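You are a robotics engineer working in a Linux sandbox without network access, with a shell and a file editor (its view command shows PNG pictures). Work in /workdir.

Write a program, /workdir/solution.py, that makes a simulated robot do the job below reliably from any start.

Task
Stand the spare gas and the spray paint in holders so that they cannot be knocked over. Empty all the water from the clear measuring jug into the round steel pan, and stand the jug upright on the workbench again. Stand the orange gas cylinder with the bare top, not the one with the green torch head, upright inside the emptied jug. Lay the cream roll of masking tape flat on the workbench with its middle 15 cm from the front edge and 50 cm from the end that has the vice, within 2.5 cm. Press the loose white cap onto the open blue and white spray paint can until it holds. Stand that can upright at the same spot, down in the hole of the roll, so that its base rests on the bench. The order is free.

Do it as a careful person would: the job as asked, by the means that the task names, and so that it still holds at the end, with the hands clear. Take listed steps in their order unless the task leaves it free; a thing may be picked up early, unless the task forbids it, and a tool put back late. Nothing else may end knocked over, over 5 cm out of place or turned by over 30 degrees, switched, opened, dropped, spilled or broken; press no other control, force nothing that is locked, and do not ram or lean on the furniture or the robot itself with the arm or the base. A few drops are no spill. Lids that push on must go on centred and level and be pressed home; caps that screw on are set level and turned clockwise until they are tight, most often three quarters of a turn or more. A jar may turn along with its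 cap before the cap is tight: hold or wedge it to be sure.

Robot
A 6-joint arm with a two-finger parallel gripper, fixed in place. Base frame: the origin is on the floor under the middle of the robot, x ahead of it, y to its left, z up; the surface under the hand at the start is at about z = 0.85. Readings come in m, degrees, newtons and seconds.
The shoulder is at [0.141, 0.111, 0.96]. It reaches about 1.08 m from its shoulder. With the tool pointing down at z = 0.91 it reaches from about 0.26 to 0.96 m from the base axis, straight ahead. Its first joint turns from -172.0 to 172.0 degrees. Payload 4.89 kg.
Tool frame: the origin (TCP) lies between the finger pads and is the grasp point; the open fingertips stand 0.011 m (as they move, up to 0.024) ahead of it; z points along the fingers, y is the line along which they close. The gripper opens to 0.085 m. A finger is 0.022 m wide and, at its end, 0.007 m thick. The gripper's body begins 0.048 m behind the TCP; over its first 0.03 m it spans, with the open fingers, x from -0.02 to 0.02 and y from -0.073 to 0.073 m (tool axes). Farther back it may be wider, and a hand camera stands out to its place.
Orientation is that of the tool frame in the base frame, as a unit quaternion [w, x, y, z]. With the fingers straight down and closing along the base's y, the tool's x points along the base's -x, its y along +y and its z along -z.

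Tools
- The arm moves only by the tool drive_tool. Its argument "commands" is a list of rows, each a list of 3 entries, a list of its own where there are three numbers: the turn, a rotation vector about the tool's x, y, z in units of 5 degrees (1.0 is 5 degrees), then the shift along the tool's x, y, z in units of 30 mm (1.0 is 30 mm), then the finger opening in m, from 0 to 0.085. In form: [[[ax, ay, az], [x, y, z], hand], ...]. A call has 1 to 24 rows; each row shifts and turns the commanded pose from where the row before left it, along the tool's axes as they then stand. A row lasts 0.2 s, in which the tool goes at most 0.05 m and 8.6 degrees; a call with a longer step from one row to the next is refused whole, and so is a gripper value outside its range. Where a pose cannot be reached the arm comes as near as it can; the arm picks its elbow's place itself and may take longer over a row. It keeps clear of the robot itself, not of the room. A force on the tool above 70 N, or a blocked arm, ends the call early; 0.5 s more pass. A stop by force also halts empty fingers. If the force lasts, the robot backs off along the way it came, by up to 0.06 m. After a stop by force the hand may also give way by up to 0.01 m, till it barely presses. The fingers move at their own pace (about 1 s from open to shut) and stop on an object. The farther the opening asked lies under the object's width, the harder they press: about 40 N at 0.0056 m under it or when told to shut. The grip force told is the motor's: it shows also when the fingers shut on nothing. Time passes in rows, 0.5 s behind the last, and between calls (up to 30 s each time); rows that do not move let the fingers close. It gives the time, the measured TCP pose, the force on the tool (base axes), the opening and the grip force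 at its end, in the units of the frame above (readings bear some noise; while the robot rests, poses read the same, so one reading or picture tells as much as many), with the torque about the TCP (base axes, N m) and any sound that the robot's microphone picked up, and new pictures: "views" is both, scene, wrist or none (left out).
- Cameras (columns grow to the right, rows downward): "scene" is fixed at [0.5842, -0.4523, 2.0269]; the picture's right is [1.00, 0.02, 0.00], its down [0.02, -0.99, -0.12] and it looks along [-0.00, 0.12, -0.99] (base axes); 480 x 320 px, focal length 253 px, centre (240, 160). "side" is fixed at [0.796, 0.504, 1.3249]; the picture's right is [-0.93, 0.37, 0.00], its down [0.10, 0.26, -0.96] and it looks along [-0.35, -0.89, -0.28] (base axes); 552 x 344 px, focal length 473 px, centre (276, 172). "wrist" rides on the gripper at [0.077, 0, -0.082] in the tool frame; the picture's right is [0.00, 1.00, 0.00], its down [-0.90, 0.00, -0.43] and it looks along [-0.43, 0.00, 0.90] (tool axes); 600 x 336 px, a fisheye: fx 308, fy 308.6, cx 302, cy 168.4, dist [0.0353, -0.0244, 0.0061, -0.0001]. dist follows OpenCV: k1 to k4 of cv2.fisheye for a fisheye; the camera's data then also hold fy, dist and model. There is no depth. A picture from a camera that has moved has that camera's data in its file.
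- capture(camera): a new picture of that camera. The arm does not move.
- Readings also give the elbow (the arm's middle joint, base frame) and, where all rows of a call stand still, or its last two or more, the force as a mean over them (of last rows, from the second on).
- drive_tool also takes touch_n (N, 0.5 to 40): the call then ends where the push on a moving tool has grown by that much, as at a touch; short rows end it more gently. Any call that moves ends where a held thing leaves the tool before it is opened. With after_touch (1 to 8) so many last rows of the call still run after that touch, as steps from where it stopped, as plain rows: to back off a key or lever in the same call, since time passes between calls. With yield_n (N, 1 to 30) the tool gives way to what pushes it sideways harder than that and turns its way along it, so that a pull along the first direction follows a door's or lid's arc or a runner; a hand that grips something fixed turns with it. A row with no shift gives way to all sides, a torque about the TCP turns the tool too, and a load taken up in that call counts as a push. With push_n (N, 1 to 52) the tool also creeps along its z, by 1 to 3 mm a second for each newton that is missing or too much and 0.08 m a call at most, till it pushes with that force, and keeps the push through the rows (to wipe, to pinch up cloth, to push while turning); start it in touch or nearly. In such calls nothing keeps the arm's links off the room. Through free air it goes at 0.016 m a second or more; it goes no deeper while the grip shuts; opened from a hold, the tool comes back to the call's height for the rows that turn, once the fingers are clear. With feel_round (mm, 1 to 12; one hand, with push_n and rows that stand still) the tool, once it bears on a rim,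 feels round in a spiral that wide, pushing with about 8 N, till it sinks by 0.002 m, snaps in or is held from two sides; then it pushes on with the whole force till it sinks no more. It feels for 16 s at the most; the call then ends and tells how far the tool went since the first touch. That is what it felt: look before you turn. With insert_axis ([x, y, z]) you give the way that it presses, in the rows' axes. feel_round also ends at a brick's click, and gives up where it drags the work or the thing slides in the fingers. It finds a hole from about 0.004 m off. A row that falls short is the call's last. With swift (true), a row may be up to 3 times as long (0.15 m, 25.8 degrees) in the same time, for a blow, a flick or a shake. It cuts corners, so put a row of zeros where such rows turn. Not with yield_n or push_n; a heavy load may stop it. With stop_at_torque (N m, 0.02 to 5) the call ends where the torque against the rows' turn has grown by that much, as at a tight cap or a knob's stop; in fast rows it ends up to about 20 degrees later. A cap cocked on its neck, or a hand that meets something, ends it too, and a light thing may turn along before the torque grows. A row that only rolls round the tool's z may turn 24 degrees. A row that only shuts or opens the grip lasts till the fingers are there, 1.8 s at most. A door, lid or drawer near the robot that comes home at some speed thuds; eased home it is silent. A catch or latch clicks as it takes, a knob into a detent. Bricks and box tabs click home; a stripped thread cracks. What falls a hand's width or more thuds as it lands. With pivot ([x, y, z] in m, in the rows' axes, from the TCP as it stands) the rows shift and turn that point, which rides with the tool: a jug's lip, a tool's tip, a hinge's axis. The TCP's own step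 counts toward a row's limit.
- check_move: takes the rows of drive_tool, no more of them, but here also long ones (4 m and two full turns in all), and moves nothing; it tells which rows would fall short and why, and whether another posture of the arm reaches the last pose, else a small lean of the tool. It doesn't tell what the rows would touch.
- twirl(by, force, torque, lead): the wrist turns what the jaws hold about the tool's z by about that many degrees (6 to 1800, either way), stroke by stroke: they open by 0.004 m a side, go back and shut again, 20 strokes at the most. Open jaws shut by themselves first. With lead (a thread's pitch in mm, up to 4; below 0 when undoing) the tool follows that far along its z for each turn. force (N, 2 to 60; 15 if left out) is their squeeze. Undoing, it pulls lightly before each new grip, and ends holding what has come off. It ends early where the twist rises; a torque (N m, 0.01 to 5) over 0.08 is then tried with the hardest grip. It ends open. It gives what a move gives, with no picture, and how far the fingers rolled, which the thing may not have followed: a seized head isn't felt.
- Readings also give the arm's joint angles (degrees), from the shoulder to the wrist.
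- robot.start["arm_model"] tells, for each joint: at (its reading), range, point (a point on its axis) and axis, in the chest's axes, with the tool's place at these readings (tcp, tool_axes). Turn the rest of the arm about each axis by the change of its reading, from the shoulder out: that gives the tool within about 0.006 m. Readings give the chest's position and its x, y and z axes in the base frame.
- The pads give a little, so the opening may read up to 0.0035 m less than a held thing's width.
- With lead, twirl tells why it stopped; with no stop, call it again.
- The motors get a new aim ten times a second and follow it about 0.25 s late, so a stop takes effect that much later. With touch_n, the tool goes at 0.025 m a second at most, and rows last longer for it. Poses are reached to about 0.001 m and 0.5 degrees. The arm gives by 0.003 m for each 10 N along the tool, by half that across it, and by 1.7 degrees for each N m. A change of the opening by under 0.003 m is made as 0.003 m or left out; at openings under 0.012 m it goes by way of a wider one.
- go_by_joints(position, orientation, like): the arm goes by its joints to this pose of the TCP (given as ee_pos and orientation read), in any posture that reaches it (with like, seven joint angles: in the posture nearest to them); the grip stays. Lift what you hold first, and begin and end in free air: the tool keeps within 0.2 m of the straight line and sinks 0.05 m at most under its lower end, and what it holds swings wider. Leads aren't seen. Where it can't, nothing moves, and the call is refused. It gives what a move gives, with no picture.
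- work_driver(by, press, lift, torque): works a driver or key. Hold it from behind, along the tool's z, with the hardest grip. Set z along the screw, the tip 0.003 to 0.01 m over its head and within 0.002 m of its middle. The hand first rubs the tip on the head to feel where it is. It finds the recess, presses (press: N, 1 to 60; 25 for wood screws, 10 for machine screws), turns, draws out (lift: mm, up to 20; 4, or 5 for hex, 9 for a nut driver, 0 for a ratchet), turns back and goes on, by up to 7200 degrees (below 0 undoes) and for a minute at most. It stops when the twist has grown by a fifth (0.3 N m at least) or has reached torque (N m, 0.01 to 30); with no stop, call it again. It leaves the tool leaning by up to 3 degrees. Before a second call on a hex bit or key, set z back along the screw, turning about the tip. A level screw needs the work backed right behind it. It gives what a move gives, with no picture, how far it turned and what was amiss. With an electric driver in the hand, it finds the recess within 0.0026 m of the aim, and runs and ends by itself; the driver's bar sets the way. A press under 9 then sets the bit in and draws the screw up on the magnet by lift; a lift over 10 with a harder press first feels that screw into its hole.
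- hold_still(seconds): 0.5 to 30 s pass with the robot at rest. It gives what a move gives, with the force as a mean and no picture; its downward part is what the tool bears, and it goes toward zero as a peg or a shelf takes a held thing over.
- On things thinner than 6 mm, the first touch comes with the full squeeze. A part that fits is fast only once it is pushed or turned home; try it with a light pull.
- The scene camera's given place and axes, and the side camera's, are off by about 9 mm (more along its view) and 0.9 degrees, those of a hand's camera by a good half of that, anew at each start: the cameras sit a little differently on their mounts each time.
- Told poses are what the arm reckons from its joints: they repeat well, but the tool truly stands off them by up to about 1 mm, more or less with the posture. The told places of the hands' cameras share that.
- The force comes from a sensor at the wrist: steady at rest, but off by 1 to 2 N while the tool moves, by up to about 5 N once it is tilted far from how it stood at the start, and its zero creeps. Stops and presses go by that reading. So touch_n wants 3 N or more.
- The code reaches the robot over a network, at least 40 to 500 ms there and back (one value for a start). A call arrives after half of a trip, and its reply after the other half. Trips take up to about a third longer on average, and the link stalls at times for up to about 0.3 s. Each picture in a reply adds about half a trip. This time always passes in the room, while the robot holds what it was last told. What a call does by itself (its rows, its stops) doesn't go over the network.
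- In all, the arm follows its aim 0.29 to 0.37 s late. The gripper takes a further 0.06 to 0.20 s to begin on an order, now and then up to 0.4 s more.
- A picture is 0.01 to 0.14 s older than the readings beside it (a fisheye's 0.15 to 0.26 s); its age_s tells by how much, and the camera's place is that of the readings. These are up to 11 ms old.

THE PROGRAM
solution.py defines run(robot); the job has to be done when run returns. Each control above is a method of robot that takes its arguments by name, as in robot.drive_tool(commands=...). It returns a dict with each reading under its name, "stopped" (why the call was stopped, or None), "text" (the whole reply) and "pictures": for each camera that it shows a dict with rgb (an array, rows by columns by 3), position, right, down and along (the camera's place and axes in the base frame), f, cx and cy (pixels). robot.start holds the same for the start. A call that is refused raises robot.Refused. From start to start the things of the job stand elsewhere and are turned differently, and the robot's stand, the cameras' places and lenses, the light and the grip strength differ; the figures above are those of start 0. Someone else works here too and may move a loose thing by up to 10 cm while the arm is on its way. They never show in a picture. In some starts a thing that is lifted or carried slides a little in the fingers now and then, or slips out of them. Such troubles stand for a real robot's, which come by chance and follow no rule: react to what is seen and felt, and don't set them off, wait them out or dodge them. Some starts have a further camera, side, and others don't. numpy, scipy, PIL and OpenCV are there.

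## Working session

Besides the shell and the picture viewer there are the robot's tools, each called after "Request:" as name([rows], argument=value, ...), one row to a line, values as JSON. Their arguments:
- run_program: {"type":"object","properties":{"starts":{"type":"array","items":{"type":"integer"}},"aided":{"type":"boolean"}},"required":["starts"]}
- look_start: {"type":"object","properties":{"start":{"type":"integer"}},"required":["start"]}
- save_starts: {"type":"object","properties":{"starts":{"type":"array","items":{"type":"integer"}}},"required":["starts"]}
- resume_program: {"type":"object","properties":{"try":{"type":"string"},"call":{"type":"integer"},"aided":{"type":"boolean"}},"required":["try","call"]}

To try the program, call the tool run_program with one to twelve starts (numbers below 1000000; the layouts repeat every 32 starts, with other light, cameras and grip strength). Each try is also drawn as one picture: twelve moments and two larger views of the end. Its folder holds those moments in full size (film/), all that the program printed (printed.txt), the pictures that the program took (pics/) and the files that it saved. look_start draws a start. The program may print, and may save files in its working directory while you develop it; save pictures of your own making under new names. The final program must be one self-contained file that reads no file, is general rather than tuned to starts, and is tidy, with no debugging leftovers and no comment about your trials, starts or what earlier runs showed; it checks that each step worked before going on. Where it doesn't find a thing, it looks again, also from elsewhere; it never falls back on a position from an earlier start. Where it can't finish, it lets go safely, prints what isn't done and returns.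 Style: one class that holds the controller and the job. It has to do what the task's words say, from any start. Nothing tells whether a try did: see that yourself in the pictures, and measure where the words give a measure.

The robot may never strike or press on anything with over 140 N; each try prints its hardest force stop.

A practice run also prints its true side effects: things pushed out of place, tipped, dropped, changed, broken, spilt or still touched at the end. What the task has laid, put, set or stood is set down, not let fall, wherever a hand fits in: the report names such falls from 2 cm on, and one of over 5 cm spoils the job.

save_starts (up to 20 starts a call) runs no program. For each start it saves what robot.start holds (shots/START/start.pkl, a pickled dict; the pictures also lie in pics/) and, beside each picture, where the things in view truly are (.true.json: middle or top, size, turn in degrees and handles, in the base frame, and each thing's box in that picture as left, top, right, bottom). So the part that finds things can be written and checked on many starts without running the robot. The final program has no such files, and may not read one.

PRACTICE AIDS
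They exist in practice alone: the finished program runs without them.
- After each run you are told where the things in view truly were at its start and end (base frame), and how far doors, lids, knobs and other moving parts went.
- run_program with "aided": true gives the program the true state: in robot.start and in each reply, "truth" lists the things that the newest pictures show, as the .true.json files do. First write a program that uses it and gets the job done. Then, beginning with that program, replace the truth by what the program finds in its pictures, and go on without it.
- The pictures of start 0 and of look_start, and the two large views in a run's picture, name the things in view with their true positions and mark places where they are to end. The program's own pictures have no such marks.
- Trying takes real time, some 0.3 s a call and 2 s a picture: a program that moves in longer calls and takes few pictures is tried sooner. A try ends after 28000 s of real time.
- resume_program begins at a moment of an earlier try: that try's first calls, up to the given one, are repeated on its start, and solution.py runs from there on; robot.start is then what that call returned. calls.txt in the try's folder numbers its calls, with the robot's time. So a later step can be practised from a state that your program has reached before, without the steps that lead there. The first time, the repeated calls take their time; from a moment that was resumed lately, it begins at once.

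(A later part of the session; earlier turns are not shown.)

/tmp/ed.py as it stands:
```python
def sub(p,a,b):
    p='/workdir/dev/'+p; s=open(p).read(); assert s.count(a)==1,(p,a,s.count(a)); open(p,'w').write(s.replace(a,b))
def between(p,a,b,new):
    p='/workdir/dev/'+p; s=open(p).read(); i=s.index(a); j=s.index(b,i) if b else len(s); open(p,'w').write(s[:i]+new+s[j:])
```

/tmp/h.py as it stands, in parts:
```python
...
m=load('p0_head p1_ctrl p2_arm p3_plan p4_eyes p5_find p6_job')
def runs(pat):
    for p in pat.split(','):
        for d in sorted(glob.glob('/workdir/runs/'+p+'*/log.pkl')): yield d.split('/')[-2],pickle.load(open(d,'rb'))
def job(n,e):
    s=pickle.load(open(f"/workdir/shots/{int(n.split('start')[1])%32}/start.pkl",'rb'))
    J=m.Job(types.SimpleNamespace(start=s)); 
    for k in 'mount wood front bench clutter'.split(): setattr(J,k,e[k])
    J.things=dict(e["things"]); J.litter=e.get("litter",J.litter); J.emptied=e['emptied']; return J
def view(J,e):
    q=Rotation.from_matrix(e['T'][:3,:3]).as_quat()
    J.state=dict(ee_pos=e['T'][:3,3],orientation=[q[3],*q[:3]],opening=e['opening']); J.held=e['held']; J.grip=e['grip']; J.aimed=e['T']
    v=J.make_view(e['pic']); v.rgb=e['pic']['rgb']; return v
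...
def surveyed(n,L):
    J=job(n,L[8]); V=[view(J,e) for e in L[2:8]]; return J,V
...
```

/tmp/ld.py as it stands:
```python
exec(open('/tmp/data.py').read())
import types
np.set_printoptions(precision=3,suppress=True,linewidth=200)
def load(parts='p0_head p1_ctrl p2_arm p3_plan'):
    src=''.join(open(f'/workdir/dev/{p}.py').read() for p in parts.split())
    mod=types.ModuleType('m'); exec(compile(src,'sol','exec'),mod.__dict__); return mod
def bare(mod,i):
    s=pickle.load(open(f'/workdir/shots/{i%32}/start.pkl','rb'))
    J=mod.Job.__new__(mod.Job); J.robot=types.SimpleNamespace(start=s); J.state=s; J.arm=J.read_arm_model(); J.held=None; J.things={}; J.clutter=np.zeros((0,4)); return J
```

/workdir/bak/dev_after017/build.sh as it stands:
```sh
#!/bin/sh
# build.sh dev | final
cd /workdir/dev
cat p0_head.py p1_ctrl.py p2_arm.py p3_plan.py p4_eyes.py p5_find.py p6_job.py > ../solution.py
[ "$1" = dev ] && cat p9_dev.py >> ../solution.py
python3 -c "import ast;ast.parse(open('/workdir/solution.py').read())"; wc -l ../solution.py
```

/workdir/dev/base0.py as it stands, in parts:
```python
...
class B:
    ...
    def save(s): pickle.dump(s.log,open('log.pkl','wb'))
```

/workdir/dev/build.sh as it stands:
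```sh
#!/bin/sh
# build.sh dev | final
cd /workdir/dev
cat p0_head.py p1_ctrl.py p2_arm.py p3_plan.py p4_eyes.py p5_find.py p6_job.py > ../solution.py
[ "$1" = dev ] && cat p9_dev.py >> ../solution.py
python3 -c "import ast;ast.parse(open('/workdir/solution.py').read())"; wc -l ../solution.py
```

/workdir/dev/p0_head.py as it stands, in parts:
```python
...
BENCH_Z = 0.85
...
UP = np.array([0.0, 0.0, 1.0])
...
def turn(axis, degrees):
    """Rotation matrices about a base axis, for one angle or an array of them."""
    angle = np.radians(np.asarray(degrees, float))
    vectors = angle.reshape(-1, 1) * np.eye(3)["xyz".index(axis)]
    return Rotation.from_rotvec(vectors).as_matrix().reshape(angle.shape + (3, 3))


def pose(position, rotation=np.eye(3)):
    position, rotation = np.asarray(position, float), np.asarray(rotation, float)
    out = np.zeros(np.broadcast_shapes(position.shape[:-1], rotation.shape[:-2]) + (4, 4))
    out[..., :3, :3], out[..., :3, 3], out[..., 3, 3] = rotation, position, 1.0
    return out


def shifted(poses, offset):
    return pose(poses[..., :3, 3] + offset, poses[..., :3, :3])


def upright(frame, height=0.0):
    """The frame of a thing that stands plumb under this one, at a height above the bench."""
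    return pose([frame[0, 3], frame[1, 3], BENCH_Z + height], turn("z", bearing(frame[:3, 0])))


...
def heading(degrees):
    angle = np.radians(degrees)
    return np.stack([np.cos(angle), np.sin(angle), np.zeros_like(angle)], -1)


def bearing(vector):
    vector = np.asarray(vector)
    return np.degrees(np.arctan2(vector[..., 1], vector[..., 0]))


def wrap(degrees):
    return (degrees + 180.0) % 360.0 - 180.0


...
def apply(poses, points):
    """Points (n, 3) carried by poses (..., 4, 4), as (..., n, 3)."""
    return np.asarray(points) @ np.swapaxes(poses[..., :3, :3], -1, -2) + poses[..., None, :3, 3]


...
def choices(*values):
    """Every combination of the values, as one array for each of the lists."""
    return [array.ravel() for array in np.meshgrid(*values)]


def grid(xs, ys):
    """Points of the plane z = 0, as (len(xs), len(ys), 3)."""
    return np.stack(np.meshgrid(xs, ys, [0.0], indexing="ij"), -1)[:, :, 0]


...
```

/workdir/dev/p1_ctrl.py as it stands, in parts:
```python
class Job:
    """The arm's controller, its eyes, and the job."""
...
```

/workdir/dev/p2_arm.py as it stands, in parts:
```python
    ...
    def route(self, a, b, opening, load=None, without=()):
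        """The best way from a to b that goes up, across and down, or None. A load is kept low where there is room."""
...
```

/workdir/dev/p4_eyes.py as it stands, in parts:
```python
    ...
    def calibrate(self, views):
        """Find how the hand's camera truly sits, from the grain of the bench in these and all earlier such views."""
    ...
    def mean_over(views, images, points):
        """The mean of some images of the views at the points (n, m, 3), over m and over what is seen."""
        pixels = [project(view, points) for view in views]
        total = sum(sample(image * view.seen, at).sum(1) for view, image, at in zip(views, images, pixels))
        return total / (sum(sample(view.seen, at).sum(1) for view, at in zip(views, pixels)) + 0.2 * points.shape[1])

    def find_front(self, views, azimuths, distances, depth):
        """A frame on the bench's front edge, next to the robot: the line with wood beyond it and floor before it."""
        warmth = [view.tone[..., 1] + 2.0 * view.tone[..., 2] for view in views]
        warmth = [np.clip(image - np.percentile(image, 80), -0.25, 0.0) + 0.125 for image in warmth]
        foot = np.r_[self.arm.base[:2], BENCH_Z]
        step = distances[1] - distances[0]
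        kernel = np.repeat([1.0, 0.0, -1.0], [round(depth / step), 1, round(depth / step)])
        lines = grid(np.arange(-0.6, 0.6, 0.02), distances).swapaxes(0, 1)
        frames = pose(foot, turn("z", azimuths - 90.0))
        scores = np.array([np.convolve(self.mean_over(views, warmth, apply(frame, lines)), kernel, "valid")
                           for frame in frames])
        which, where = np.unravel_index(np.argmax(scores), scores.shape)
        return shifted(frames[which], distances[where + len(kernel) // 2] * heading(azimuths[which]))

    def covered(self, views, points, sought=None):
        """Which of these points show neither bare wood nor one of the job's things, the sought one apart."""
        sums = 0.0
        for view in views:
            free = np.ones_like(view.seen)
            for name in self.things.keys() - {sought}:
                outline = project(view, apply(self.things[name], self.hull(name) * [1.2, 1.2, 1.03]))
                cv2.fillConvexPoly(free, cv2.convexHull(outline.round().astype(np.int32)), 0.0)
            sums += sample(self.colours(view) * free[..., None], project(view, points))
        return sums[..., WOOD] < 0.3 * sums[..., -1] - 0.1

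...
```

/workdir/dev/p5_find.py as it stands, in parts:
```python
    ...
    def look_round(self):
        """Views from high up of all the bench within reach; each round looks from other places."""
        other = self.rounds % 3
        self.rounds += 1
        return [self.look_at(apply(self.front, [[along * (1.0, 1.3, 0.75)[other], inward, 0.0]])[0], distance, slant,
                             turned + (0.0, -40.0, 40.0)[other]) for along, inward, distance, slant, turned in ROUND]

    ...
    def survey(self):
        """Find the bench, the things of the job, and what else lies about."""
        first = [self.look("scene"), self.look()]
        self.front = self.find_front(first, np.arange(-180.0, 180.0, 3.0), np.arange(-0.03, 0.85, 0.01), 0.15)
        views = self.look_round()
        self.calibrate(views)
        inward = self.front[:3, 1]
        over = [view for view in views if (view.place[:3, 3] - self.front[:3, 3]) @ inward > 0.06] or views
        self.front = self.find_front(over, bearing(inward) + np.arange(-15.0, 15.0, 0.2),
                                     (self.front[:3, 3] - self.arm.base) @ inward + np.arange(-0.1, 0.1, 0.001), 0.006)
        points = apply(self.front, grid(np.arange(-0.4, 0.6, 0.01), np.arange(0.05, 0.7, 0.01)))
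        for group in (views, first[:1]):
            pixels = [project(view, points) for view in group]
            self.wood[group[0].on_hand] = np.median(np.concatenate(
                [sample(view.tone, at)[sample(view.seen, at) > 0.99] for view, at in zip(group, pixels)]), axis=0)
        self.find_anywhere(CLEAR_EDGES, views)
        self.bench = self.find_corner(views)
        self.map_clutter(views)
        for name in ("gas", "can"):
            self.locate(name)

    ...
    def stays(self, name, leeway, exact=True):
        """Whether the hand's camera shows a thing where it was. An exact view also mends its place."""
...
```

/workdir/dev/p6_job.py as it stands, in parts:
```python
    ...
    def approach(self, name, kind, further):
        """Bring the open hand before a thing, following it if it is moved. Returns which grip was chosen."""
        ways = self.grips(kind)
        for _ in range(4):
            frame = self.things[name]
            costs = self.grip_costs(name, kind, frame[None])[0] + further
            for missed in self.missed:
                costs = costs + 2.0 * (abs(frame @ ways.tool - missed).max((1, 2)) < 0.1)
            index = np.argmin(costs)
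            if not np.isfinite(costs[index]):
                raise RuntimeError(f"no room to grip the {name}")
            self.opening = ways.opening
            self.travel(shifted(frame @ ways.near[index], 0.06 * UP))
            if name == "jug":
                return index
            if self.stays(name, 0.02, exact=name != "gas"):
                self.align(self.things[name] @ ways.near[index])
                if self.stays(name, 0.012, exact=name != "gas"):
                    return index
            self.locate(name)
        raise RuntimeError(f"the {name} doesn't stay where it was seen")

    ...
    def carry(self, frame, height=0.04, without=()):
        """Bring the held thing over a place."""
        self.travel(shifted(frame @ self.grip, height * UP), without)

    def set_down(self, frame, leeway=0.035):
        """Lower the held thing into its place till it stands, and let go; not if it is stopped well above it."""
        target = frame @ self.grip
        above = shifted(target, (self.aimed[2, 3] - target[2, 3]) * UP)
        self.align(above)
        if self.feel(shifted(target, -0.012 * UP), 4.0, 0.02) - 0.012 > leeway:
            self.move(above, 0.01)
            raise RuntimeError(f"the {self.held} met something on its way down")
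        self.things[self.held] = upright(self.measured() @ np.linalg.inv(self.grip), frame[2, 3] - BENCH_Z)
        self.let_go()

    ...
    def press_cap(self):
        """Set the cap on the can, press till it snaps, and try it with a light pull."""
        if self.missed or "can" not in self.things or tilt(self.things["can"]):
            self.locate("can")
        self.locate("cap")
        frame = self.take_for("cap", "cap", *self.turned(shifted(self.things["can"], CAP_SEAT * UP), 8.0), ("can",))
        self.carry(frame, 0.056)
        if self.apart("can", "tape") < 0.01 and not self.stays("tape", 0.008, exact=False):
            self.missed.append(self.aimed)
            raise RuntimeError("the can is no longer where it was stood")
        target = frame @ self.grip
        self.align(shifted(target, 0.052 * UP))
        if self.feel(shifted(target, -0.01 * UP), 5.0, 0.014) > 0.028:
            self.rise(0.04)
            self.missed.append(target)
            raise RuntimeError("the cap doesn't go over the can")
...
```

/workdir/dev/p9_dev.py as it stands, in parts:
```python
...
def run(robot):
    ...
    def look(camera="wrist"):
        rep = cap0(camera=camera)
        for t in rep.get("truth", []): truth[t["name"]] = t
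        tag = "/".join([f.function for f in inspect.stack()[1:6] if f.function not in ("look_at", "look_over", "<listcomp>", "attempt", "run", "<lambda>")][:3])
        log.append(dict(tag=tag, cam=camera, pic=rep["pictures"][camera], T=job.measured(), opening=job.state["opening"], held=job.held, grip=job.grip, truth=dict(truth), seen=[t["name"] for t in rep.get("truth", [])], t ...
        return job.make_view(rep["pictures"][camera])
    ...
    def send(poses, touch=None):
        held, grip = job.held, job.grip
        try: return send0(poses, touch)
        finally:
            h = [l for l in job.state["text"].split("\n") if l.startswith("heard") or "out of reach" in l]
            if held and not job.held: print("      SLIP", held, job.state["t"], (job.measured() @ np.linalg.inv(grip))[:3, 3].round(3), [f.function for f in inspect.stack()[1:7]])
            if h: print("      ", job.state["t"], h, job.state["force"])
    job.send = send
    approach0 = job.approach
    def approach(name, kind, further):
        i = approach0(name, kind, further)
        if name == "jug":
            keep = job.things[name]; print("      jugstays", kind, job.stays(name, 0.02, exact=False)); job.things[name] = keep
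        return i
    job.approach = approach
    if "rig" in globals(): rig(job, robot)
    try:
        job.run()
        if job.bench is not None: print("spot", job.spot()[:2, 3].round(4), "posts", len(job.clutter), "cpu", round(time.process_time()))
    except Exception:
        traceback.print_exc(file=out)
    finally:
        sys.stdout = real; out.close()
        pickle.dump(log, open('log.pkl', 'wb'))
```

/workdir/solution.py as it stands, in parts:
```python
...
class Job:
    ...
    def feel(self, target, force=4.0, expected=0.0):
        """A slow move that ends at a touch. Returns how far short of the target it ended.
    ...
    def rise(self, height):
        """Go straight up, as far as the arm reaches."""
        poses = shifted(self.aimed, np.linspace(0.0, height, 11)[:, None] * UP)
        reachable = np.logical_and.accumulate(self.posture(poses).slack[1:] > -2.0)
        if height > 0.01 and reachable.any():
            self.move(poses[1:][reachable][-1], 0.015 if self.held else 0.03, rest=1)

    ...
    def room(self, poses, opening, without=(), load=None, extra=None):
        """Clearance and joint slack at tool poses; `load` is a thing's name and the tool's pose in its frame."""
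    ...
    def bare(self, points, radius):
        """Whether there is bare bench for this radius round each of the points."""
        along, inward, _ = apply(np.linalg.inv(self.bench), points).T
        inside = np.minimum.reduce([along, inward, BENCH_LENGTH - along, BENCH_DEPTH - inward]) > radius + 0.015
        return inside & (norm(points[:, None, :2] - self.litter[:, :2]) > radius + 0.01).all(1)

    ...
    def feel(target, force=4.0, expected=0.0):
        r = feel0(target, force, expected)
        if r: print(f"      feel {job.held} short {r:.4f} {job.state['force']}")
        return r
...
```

View /workdir/v/m0.png

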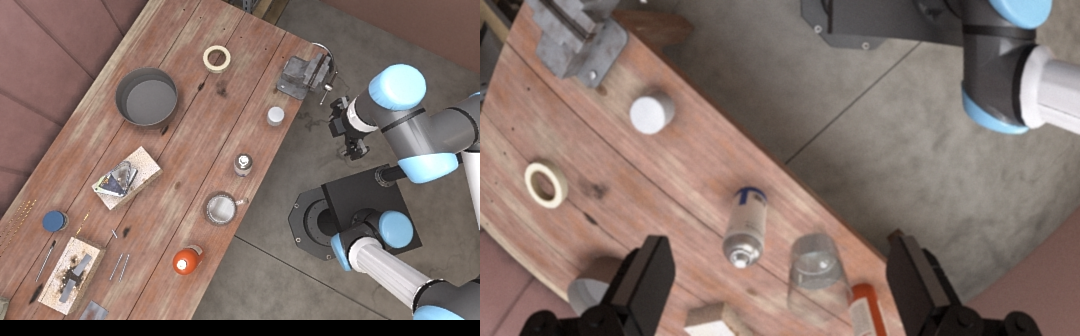

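```bash
cd /workdir; grep -H "  SLIP " runs/01[3-9]*/out.txt runs/02*/out.txt | sed 's/runs\///; s/\/out.txt: *SLIP//' | cut -c1-130; python3 - <<'E'
from PIL import Image
import glob
f=sorted(glob.glob('/workdir/runs/020_start202/film/*')); print([x.split('/')[-1] for x in f])
import pickle,numpy as np
L=pickle.load(open('/workdir/runs/020_start202/log.pkl','rb'))
a=Image.open(f[-1]).convert('RGB').resize((538,336)); b=Image.fromarray(L[40]['pic']['rgb'])
W=Image.new('RGB',(1138,336)); W.paste(a,(0,0)); W.paste(b,(538,0)); W.save('/workdir/v/m0.png')
print(L[-1]['truth'].get('lid'))
E
```

```text
014_start24 jug 179.0 [ 0.551 -0.227  0.905] ['follow', 'travel', 'carry', 'stand_jug', 'empty_jug', 'attempt']
014_start5 cap 383.2 [ 0.211 -0.523  1.057] ['follow', 'travel', 'carry', 'press_cap', 'attempt', 'run']
015_start40 tape 309.7 [ 0.346 -0.402  0.89 ] ['follow', 'move', 'take', 'take_for', 'shift', 'lay_tape']
015_start40 tape 339.0 [ 0.319 -0.459  0.891] ['follow', 'travel', 'carry', 'shift', 'lay_tape', 'attempt']
016_start73 can 193.3 [ 0.652 -0.459  0.89 ] ['follow', 'follow', 'move', 'take', 'take_for', 'stand_can']
016_start78 tape 132.9 [ 0.362 -0.611  0.89 ] ['follow', 'follow', 'travel', 'carry', 'shift', 'lay_tape']
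017_start100 jug 173.0 [ 0.663 -0.235  1.039] ['follow', 'travel', 'carry', 'stand_jug', 'empty_jug', 'attempt']
017_start100 cap 1669.9 [ 0.248 -0.505  0.878] ['follow', 'lay', 'take', 'take_for', 'press_cap', 'attempt']
017_start103 can 581.5 [ 0.631 -0.275  0.88 ] ['follow', 'raise_up', 'locate', '<lambda>', 'attempt', 'recover']
017_start105 can 605.3 [ 0.586 -0.476  0.898] ['follow', 'travel', 'carry', 'stand_can', 'attempt', 'run']
019_start103 can 688.0 [ 0.694 -0.267  0.89 ] ['follow', 'move', 'take', 'take', 'take_for', 'stand_can']
019_start103 cap 904.2 [ 0.59  -0.294  0.866] ['follow', 'raise_up', 'locate', '<lambda>', 'attempt', 'recover']
019_start113 tape 447.9 [ 0.549 -0.094  0.89 ] ['follow', 'travel', 'carry', 'shift', 'lay_tape', 'attempt']
019_start113 can 520.6 [0.372 0.339 0.876] ['follow', 'lay', 'take', 'take_for', 'stand_can', 'attempt']
020_start202 cap 383.1 [ 0.177 -0.488  1.017] ['follow', 'travel', 'carry', 'press_cap', 'attempt', 'run']
['00_0s.png', '01_18s.png', '02_66s.png', '03_89s.png', '04_118s.png', '05_148s.png', '06_190s.png', '07_245s.png', '08_309s.png', '09_388s.png', '10_484s.png', '11_576s.png']
{'name': 'lid', 'centre': [0.177, -0.488, 0.876], 'size': [0.066, 0.066, 0.051], 'yaw': -135.0, 'tilt': 0, 'foot_top_z': [0.85, 0.901]}
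```

View /workdir/v/m0.png

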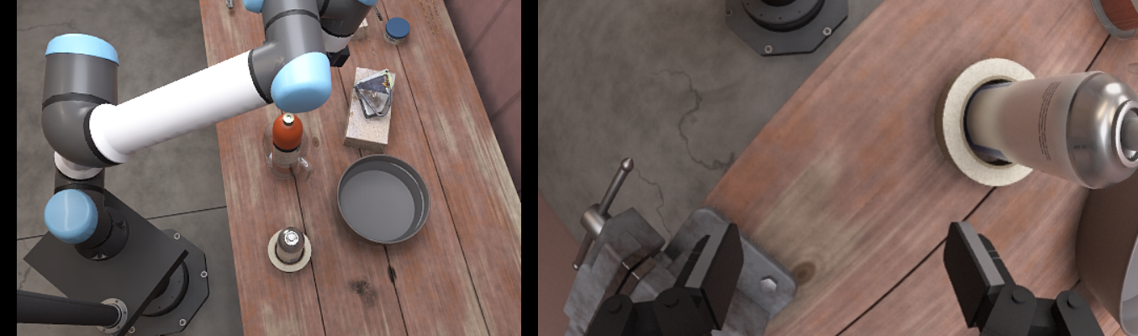

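```bash
cd /workdir; cat > /tmp/a7.py <<'E'
exec(open('/tmp/h.py').read())
import re
np.set_printoptions(precision=2,suppress=True,linewidth=170)
for n,L in runs('013,014_start5,016,020_start202'):
    txt=open(f'runs/{n}/out.txt').read().split('\n')
    B=np.linalg.inv(L[-1]['bench'])
    for i,l in enumerate(txt):
        g=re.search(r'SLIP(\(made\))? (cap|can|gas|jug) ([\d.]+) \[(.*?)\]',l)
        if g:
            p=np.array(g[4].split(),float); t=float(g[3]); name=g[2]
            nxt=[e for e in L if e['t']>t and INV[name] in e['seen']]
            e=nxt[0]['truth'][INV[name]] if nxt else None
            print(n,name,m.apply(B,[p])[0],'->',(m.apply(B,[e['centre']])[0],e['tilt']) if e else None)
E
python3 /tmp/a7.py | sort -k2,2 -s
```

```text
016_start64 can [0.5  0.15 0.06] -> (array([0.5 , 0.19, 0.11]), 0)
016_start65 can [0.52 0.16 0.06] -> (array([0.6 , 0.18, 0.09]), 0)
016_start67 can [0.61 0.09 0.06] -> (array([0.66, 0.06, 0.09]), 0)
016_start68 can [0.6  0.11 0.06] -> (array([0.63, 0.09, 0.09]), 0)
016_start70 can [0.5  0.16 0.06] -> (array([0.55, 0.27, 0.03]), 90)
016_start71 can [0.64 0.2  0.06] -> (array([0.71, 0.21, 0.09]), 0)
016_start73 can [0.68 0.29 0.04] -> (array([0.68, 0.29, 0.09]), 0)
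016_start75 can [0.6  0.16 0.06] -> (array([0.64, 0.15, 0.09]), 0)
016_start76 can [0.52 0.15 0.06] -> (array([0.6 , 0.13, 0.09]), 0)
014_start5 cap [0.38 0.07 0.21] -> (array([0.38, 0.06, 0.03]), 0)
016_start64 cap [0.4 0.1 0.2] -> (array([0.4 , 0.1 , 0.03]), 0)
016_start65 cap [0.38 0.07 0.13] -> (array([0.38, 0.07, 0.03]), 0)
016_start67 cap [0.46 0.03 0.2 ] -> (array([0.45, 0.02, 0.03]), 0)
016_start68 cap [0.56 0.1  0.2 ] -> None
016_start70 cap [0.46 0.06 0.2 ] -> (array([0.39, 0.05, 0.03]), 0)
016_start71 cap [0.64 0.2  0.2 ] -> (array([0.64, 0.24, 0.03]), 180)
016_start73 cap [0.55 0.22 0.2 ] -> (array([0.48, 0.18, 0.05]), 0)
016_start75 cap [0.43 0.1  0.2 ] -> (array([0.38, 0.07, 0.03]), 0)
016_start76 cap [0.5  0.12 0.2 ] -> (array([0.38, 0.01, 0.03]), 180)
016_start78 cap [0.55 0.05 0.2 ] -> (array([0.49, 0.06, 0.03]), 0)
020_start202 cap [0.38 0.07 0.17] -> None
016_start64 gas [0.99 0.19 0.09] -> (array([1.03, 0.2 , 0.14]), 0)
016_start65 gas [0.86 0.2  0.07] -> (array([0.88, 0.24, 0.14]), 0)
016_start67 gas [0.98 0.14 0.04] -> (array([ 0.95, -0.34, -0.81]), 90)
016_start68 gas [0.82 0.16 0.18] -> (array([0.66, 0.18, 0.04]), 90)
016_start70 gas [0.79 0.15 0.18] -> (array([0.51, 0.16, 0.04]), 91)
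016_start71 gas [0.93 0.17 0.14] -> (array([0.93, 0.17, 0.14]), 0)
016_start73 gas [0.9  0.18 0.05] -> (array([0.96, 0.25, 0.14]), 0)
016_start75 gas [0.98 0.09 0.18] -> (array([0.98, 0.25, 0.04]), 90)
016_start76 gas [0.96 0.2  0.05] -> (array([ 0.41, -0.97, -0.81]), 90)
016_start78 gas [0.99 0.08 0.17] -> (array([0.99, 0.08, 0.14]), 0)
```

```bash
cd /workdir; cat > /tmp/a8.py <<'E'
exec(open('/tmp/h.py').read())
np.set_printoptions(precision=2,suppress=True,linewidth=190)
import cv2
D=[]
for n,L in runs('013,014,015,016,017,019,020'):
    s=pickle.load(open(f"/workdir/shots/{int(n.split('start')[1])%32}/start.pkl",'rb')); J=m.Job(types.SimpleNamespace(start=s))
    b=[e['truth'].get('workbench top') for e in L if 'workbench top' in e['truth']][0]; inw=b['yaw']+90; dist=(np.array(b['top'])-J.arm.base)@m.heading(inw)-0.4
    D.append((n,L[:2],inw,dist))
pickle.dump(D,open('/tmp/first.pkl','wb'))
E
python3 /tmp/a8.py; cat > /tmp/a9.py <<'E'
exec(open('/tmp/h.py').read())
np.set_printoptions(precision=2,suppress=True,linewidth=190)
D=pickle.load(open('/tmp/first.pkl','rb'))
az=np.arange(-180.,180,3); ds=np.arange(-0.03,0.85,0.01)
def scores(J,views):
    warmth = [view.tone[..., 1] + 2.0 * view.tone[..., 2] for view in views]
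    warmth = [np.clip(image - np.percentile(image, 80), -0.25, 0.0) + 0.125 for image in warmth]
    foot = np.r_[J.arm.base[:2], .85]; kernel=np.repeat([1.,0,-1],[15,1,15])
    lines = m.grid(np.arange(-0.6, 0.6, 0.02), ds).swapaxes(0, 1)
    return np.array([np.convolve(J.mean_over(views, warmth, m.apply(f, lines)), kernel, "valid") for f in m.pose(foot, m.turn("z", az - 90.0))])
R=[]
for n,L,inw,dist in D:
    s=pickle.load(open(f"/workdir/shots/{int(n.split('start')[1])%32}/start.pkl",'rb')); J=m.Job(types.SimpleNamespace(start=s))
    V=[view(J,e) for e in L]; hand=m.bearing(L[0]['T'][:3,3]-J.arm.base)
    S=[scores(J,V),scores(J,V[:1]),scores(J,V[1:])]; S.append((S[1]+S[2])/2)
    dd=ds[15:-15]; good=(abs(m.wrap(az-inw))<=12)[:,None]&(abs(dd-dist)<=.1); far=~((abs(m.wrap(az-inw))<=30)[:,None]&(abs(dd-dist)<=.25))
    row=[m.wrap(hand-inw),dist]
    for s_ in S:
        w=np.unravel_index(np.argmax(np.where((abs(m.wrap(az-hand))<=60)[:,None],s_,-9)),s_.shape)
        row+=[s_[good].max()-s_[far].max(), s_[good].max()-s_[far&(abs(m.wrap(az-hand))<=60)[:,None]].max(), abs(m.wrap(az[w[0]]-inw)), abs(dd[w[1]]-dist)]
    R.append(row)
R=np.array(R); print(len(R)); print(R.min(0)); print(np.percentile(R,5,axis=0)); print(np.median(R,0)); print(R.max(0))
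E
python3 /tmp/a9.py
```

```text
68
[-40.61   0.24  -0.12   0.01   0.     0.     0.09   0.09   0.     0.    -0.07   0.12   0.     0.     0.15   0.15   0.     0.  ]
[-36.81   0.36   0.13   0.4    0.     0.     0.53   0.73   0.     0.     0.12   0.2    0.     0.     0.4    0.41   0.     0.  ]
[-2.95  0.41  0.78  0.99  3.    0.01  0.93  1.15  0.    0.01  0.59  0.88  3.    0.03  0.83  0.88  3.    0.01]
[66.35  0.46  1.28  1.68  9.    0.07  1.25  1.49 12.    0.07  1.05  1.45 24.    0.12  1.38  1.61 18.    0.06]
```

```bash
cd /workdir; sed -i 's/S.append((S\[1\]+S\[2\])\/2)/S=[(S[0]+S[1])\/2,(S[0]+S[1]+S[2])\/3,(2*S[1]+S[2])\/3]/; s/(abs(m.wrap(az-hand))<=60)/(abs(az)<=105)/g' /tmp/a9.py; python3 /tmp/a9.py
```

```text
68
[-40.61   0.24   0.06   0.06   0.     0.     0.11   0.11   0.     0.     0.15   0.15   0.     0.  ]
[-36.81   0.36   0.47   0.56   0.     0.     0.36   0.39   0.     0.     0.52   0.54   0.     0.  ]
[-2.95  0.41  0.86  1.01  3.    0.01  0.86  0.87  3.    0.01  0.93  0.95  3.    0.01]
[66.35  0.46  1.33  1.38 12.    0.06  1.39  1.39 18.    0.07  1.32  1.35 12.    0.07]
```

```bash
cd /workdir; cat >> /tmp/a9.py <<'E'
for i in np.argsort(R[:,10])[:4]: print(D[i][0],R[i])
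for i in np.argsort(-R[:,12])[:4]: print(D[i][0],R[i])
from PIL import Image
ims=[np.array(Image.fromarray(D[i][1][0]['pic']['rgb']).resize((390,260))) for i in np.argsort(R[:,10])[:3]]
Image.fromarray(np.hstack(ims)).save('v/m0.png')
E
python3 /tmp/a9.py | tail -8
```

```text
020_start209 [-30.68   0.24   0.06   0.06   9.     0.05   0.11   0.11   9.     0.05   0.15   0.15   9.     0.05]
020_start205 [-14.65   0.46   0.13   0.71   3.     0.02   0.34   0.39  18.     0.     0.39   0.5    3.     0.02]
020_start208 [-6.38  0.41  0.44  0.44 12.    0.02  0.39  0.39  3.    0.01  0.43  0.43 12.    0.02]
019_start109 [40.85  0.46  0.44  0.85  0.    0.01  0.53  0.53 12.    0.06  0.51  0.53  3.    0.  ]
020_start208 [-6.38  0.41  0.44  0.44 12.    0.02  0.39  0.39  3.    0.01  0.43  0.43 12.    0.02]
014_start21 [-21.75   0.41   0.75   1.12   0.     0.01   0.87   0.87   0.     0.     0.97   0.97   9.     0.05]
017_start103 [56.63  0.36  1.22  1.3   0.    0.01  1.08  1.08  9.    0.    0.99  1.15  9.    0.02]
019_start103 [56.63  0.36  1.22  1.31  0.    0.01  1.08  1.08  9.    0.    0.99  1.15  9.    0.02]
```

View /workdir/v/m0.png

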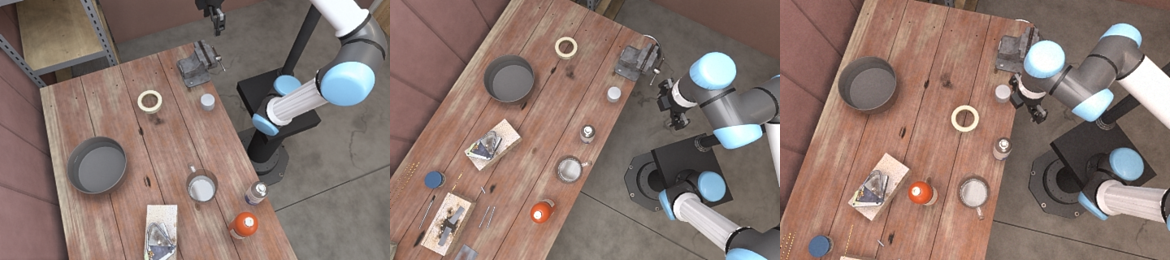

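```bash
cd /workdir; cat > /tmp/a10.py <<'E'
exec(open('/tmp/a9.py').read().split('R=[]')[0])
def scores2(J,views,deep):
    warmth = [view.tone[..., 1] + 2.0 * view.tone[..., 2] for view in views]
    warmth = [np.clip(image - np.percentile(image, 80), -0.25, 0.0) + 0.125 for image in warmth]
    foot = np.r_[J.arm.base[:2], .85]; d2=np.arange(-0.03,1.3,.01)
    lines = m.grid(np.arange(-0.6, 0.6, 0.02), d2).swapaxes(0, 1)
    P=np.array([J.mean_over(views, warmth, m.apply(f, lines)) for f in m.pose(foot, m.turn("z", az - 90.0))])
    C=np.c_[np.zeros(len(P)),np.cumsum(P,1)]; i=np.arange(15,15+58)
    return (C[:,i+16]-C[:,i+1])-(C[:,i]-C[:,i-15]), (C[:,i+61]-C[:,i+16])/3
R=[]
for n,L,inw,dist in D:
    s=pickle.load(open(f"/workdir/shots/{int(n.split('start')[1])%32}/start.pkl",'rb')); J=m.Job(types.SimpleNamespace(start=s))
    V=[view(J,e) for e in L]; a,b=scores2(J,V[:1],1); c,d=scores2(J,V[1:],1)
    dd=ds[15:-15]; good=(abs(m.wrap(az-inw))<=12)[:,None]&(abs(dd-dist)<=.1); far=~((abs(m.wrap(az-inw))<=30)[:,None]&(abs(dd-dist)<=.25)); ok=(abs(az)<=105)[:,None]&(dd<=.6)
    row=[]
    for s_ in ((2*a+c)/3,(2*(a+b)+c+d)/3,(2*(a+b/2)+c+d/2)/3):
        w=np.unravel_index(np.argmax(np.where(ok,s_,-9)),s_.shape); r=np.unravel_index(np.argmax(np.where(far&ok,s_,-9)),s_.shape)
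        row+=[s_[good].max()-s_[r], az[r[0]]-inw, dd[r[1]]-dist, abs(m.wrap(az[w[0]]-inw)), abs(dd[w[1]]-dist)]
    R.append(row)
R=np.array(R); print(R.min(0)); print(np.percentile(R,5,axis=0)); print(R.max(0))
for i in np.argsort(R[:,0])[:5]: print(D[i][0],R[i])
E
python3 /tmp/a10.py
```

```text
[   0.43 -102.     -0.26    0.      0.      0.83  -99.     -0.26    0.      0.      0.62  -99.     -0.26    0.      0.  ]
[  0.55 -51.    -0.24   0.     0.     0.93 -54.    -0.22   0.     0.     0.75 -51.    -0.24   0.     0.  ]
[  1.39 150.     0.35  12.     0.07   1.86 108.     0.35  12.     0.04   1.71 150.     0.35  12.     0.05]
020_start208 [  0.43 -39.    -0.09  12.     0.02   0.84 -36.    -0.08   3.     0.01   0.62 -39.    -0.09   3.     0.01]
020_start205 [  0.5  -36.    -0.08   3.     0.02   0.96  33.    -0.07   3.     0.02   0.77  45.     0.13   3.     0.02]
020_start209 [   0.53 -102.      0.35    9.      0.05    1.15  -99.      0.35    9.      0.04    0.85  -99.      0.35    9.      0.05]
020_start201 [  0.55 108.     0.08   0.     0.01   1.22 108.     0.08   0.     0.     0.88 108.     0.08   0.     0.  ]
019_start109 [ 0.56 33.    0.13  3.    0.    1.03 33.    0.13  3.    0.02  0.79 33.    0.13  3.    0.01]
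```

```bash
cd /workdir; cat > /tmp/e7.py <<'E'
exec(open('/tmp/ed.py').read())
between('p4_eyes.py',"    def find_front(","    def covered(",'''    def find_front(self, groups, azimuths, distances, near, far=0):
        """A frame on the bench's front edge, next to the robot: the line with floor before it and wood beyond it.

        Each group of views has one vote. `near` steps count on either side of a line, and `far` more beyond it.
        """
        weights = np.r_[-np.ones(near), 0.0, np.ones(near), np.ones(far) / 3.0]
        across = distances[0] + (distances[1] - distances[0]) * np.arange(-near, len(distances) + near + far)
        lines = grid(np.arange(-0.6, 0.6, 0.02), across).swapaxes(0, 1)
        frames = pose(np.r_[self.arm.base[:2], BENCH_Z], turn("z", azimuths - 90.0))
        scores = 0.0
        for views in groups:
            warmth = [view.tone[..., 1] + 2.0 * view.tone[..., 2] for view in views]
            warmth = [np.clip(image - np.percentile(image, 80), -0.25, 0.0) + 0.125 for image in warmth]
            scores += np.array([np.correlate(self.mean_over(views, warmth, apply(frame, lines)), weights)
                                for frame in frames])
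        which, where = np.unravel_index(np.argmax(scores), scores.shape)
        return shifted(frames[which], distances[where] * heading(azimuths[which]))

''')
between('p5_find.py',"        first = [self.look","        points = apply(self.front, grid(np.arange(-0.4",'''        scene = [self.look("scene")]
        self.front = self.find_front([scene, [self.look()]], np.arange(-105.0, 106.0, 3.0),
                                     np.arange(0.12, 0.6, 0.01), 15, 45)
        views = self.look_round()
        self.calibrate(views)
        inward = self.front[:3, 1]
        over = [view for view in views if (view.place[:3, 3] - self.front[:3, 3]) @ inward > 0.06] or views
        self.front = self.find_front([over], bearing(inward) + np.arange(-18.0, 18.0, 0.2),
                                     (self.front[:3, 3] - self.arm.base) @ inward + np.arange(-0.1, 0.1, 0.001), 6)
''')
sub('p5_find.py',"for group in (views, first[:1]):","for group in (views, scene):")
sub('p6_job.py',"    def set_down(",'''    def carry_beside(self, frame):
        """Bring the held thing low over the bench to the side of a place that is safest from the front edge."""
        load, (radius, angle) = (self.held, self.grip), choices([0.12, 0.15, 0.18], np.arange(0.0, 360.0, 15.0))
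        points = upright(frame)[:3, 3] + radius[:, None] * heading(angle)
        places = pose(points, upright(self.aimed @ np.linalg.inv(self.grip))[:3, :3])
        ends = shifted(places @ self.grip, 0.04 * UP)
        stations = [shifted(ends, share * (self.aimed[:3, 3] - ends[:, :3, 3])) for share in np.arange(0.0, 0.9, 0.1)]
        inward = apply(np.linalg.inv(self.bench), points)[:, 1]
        cost = self.cost(stations, self.state["opening"], load=load) + 10.0 * radius - 25.0 * np.minimum(inward, 0.25)
        if np.isfinite(cost.min()):
            self.carry(places[np.argmin(cost)])

    def set_down(''')
sub('p6_job.py',"        self.carry(frame, 0.056)\n","        self.carry_beside(frame)\n        self.carry(frame, 0.056)\n")
sub('p6_job.py','''            if name == "jug":
                return index
''','''            if name == "jug":
                return index
''')
between('p9_dev.py',"    approach0 = job.approach",'    if "rig" in','')
E
python3 /tmp/e7.py; cat > /tmp/a11.py <<'E'
exec(open('/tmp/h.py').read())
np.set_printoptions(precision=3,suppress=True,linewidth=190)
D=pickle.load(open('/tmp/first.pkl','rb')); R=[]
for n,L,inw,dist in D:
    s=pickle.load(open(f"/workdir/shots/{int(n.split('start')[1])%32}/start.pkl",'rb')); J=m.Job(types.SimpleNamespace(start=s))
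    V=[view(J,e) for e in L]; F=J.find_front([V[:1],V[1:]], np.arange(-105.0, 106.0, 3.0),np.arange(0.12, 0.6, 0.01), 15, 45)
    R.append([m.wrap(m.bearing(F[:3,1])-inw),(F[:3,3]-J.arm.base)@F[:3,1]-dist])
print(np.min(R,0),np.max(R,0))
for n,L in runs('020,015_start4'):
    if len(L)<10: continue
    J,V=surveyed(n,L); over=[v for v in V if (v.place[:3,3]-J.front[:3,3])@J.front[:3,1]>.06]
    F=J.find_front([over],m.bearing(J.front[:3,1])+7+np.arange(-18,18,.2),(J.front[:3,3]-J.arm.base)@J.front[:3,1]+.03+np.arange(-.1,.1,.001),6)
    s=f"{abs(F-J.front).max():.4f}"
    E=[e for e in L if e['held']=='cap']
    if E:
        e=E[0]; J=job(n,e); J.held='cap'; J.grip=e['grip']; J.state=dict(opening=.065); frame=e['T']@np.linalg.inv(e['grip']); frame=m.upright(frame,m.CAP_SEAT)
        J.aimed=m.shifted(J.things['cap']@J.grip,.04*m.UP); B=np.linalg.inv(J.bench); out=[]
        def travel(t,without=()):
            p=J.route(J.aimed,t,.065,('cap',J.grip)); J.aimed=t
            f=m.apply(B,(p@np.linalg.inv(J.grip))[:,:3,3]); out.append(f"to {f[-1]} top {f[:,2].max():.2f} edge when high {f[f[:,2]>.08,1].min() if f[:,2].max()>.08 else 0:.2f} n {len(p)}")
        J.travel=travel; J.carry_beside(frame); J.carry(frame,.056); s+=' '+' | '.join(out)
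    print(n,s)
E
python3 /tmp/a11.py
```

```text
[-6.    -0.078] [12.    0.04]
020_start200 0.0001 to [0.326 0.199 0.04 ] top 0.04 edge when high 0.00 n 8 | to [0.5   0.152 0.204] top 0.20 edge when high 0.15 n 19
020_start201 0.0002 to [0.327 0.195 0.04 ] top 0.04 edge when high 0.00 n 8 | to [0.501 0.149 0.203] top 0.20 edge when high 0.15 n 19
020_start202 0.0001
020_start203 0.0001 to [0.326 0.194 0.04 ] top 0.04 edge when high 0.00 n 8 | to [0.5   0.148 0.204] top 0.20 edge when high 0.15 n 19
020_start204 0.0001 to [0.325 0.197 0.04 ] top 0.04 edge when high 0.00 n 8 | to [0.498 0.15  0.204] top 0.20 edge when high 0.15 n 19Traceback (most recent call last):
  File "/tmp/a11.py", line 12, in <module>
    F=J.find_front([over],m.bearing(J.front[:3,1])+7+np.arange(-18,18,.2),(J.front[:3,3]-J.arm.base)@J.front[:3,1]+.03+np.arange(-.1,.1,.001),6)
  File "sol", line 717, in find_front
    return multiarray.correlate2(a, v, mode)
           ~~~~~~~~~~~~~~~~~~~~~^^^^^^^^^^^^
ValueError: object of too small depth for desired array
```

```bash
cd /workdir; cat > /tmp/e8.py <<'E'
exec(open('/tmp/ed.py').read())
sub('p5_find.py',"np.arange(-0.1, 0.1, 0.001), 6)","np.arange(-0.13, 0.13, 0.001), 6)")
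sub('p6_job.py','''            if name == "jug":
                return index
            if self.stays(name, 0.02''','''            if name == "jug":
                if not self.feel(frame @ ways.near[index], 5.0):
                    return index
                self.rise(0.08)
            elif self.stays(name, 0.02''')
sub('p6_job.py','''"""Bring the open hand before a thing, following it if it is moved. Returns which grip was chosen."""''',
'''"""Bring the open hand before a thing, following it if it is moved. Returns which grip was chosen.

        The clear jug can't be made out from so near, so there the hand feels its way down.
        """''')
E
python3 /tmp/e8.py; dev/build.sh final; awk 'length>120{print FNR": "$0}' solution.py
cat > /tmp/chk.py <<'E'
import glob,sys,re
for d in sorted(glob.glob('/workdir/runs/'+sys.argv[1]+'_start*'),key=lambda d:int(d.split('start')[1])):
    t=open(d+'/printed.txt').read().strip().split('\n'); print(d.split('/')[-1],' | '.join(t)[:int(sys.argv[2]) if len(sys.argv)>2 else 400])
E
```

```text
1424 ../solution.py
```

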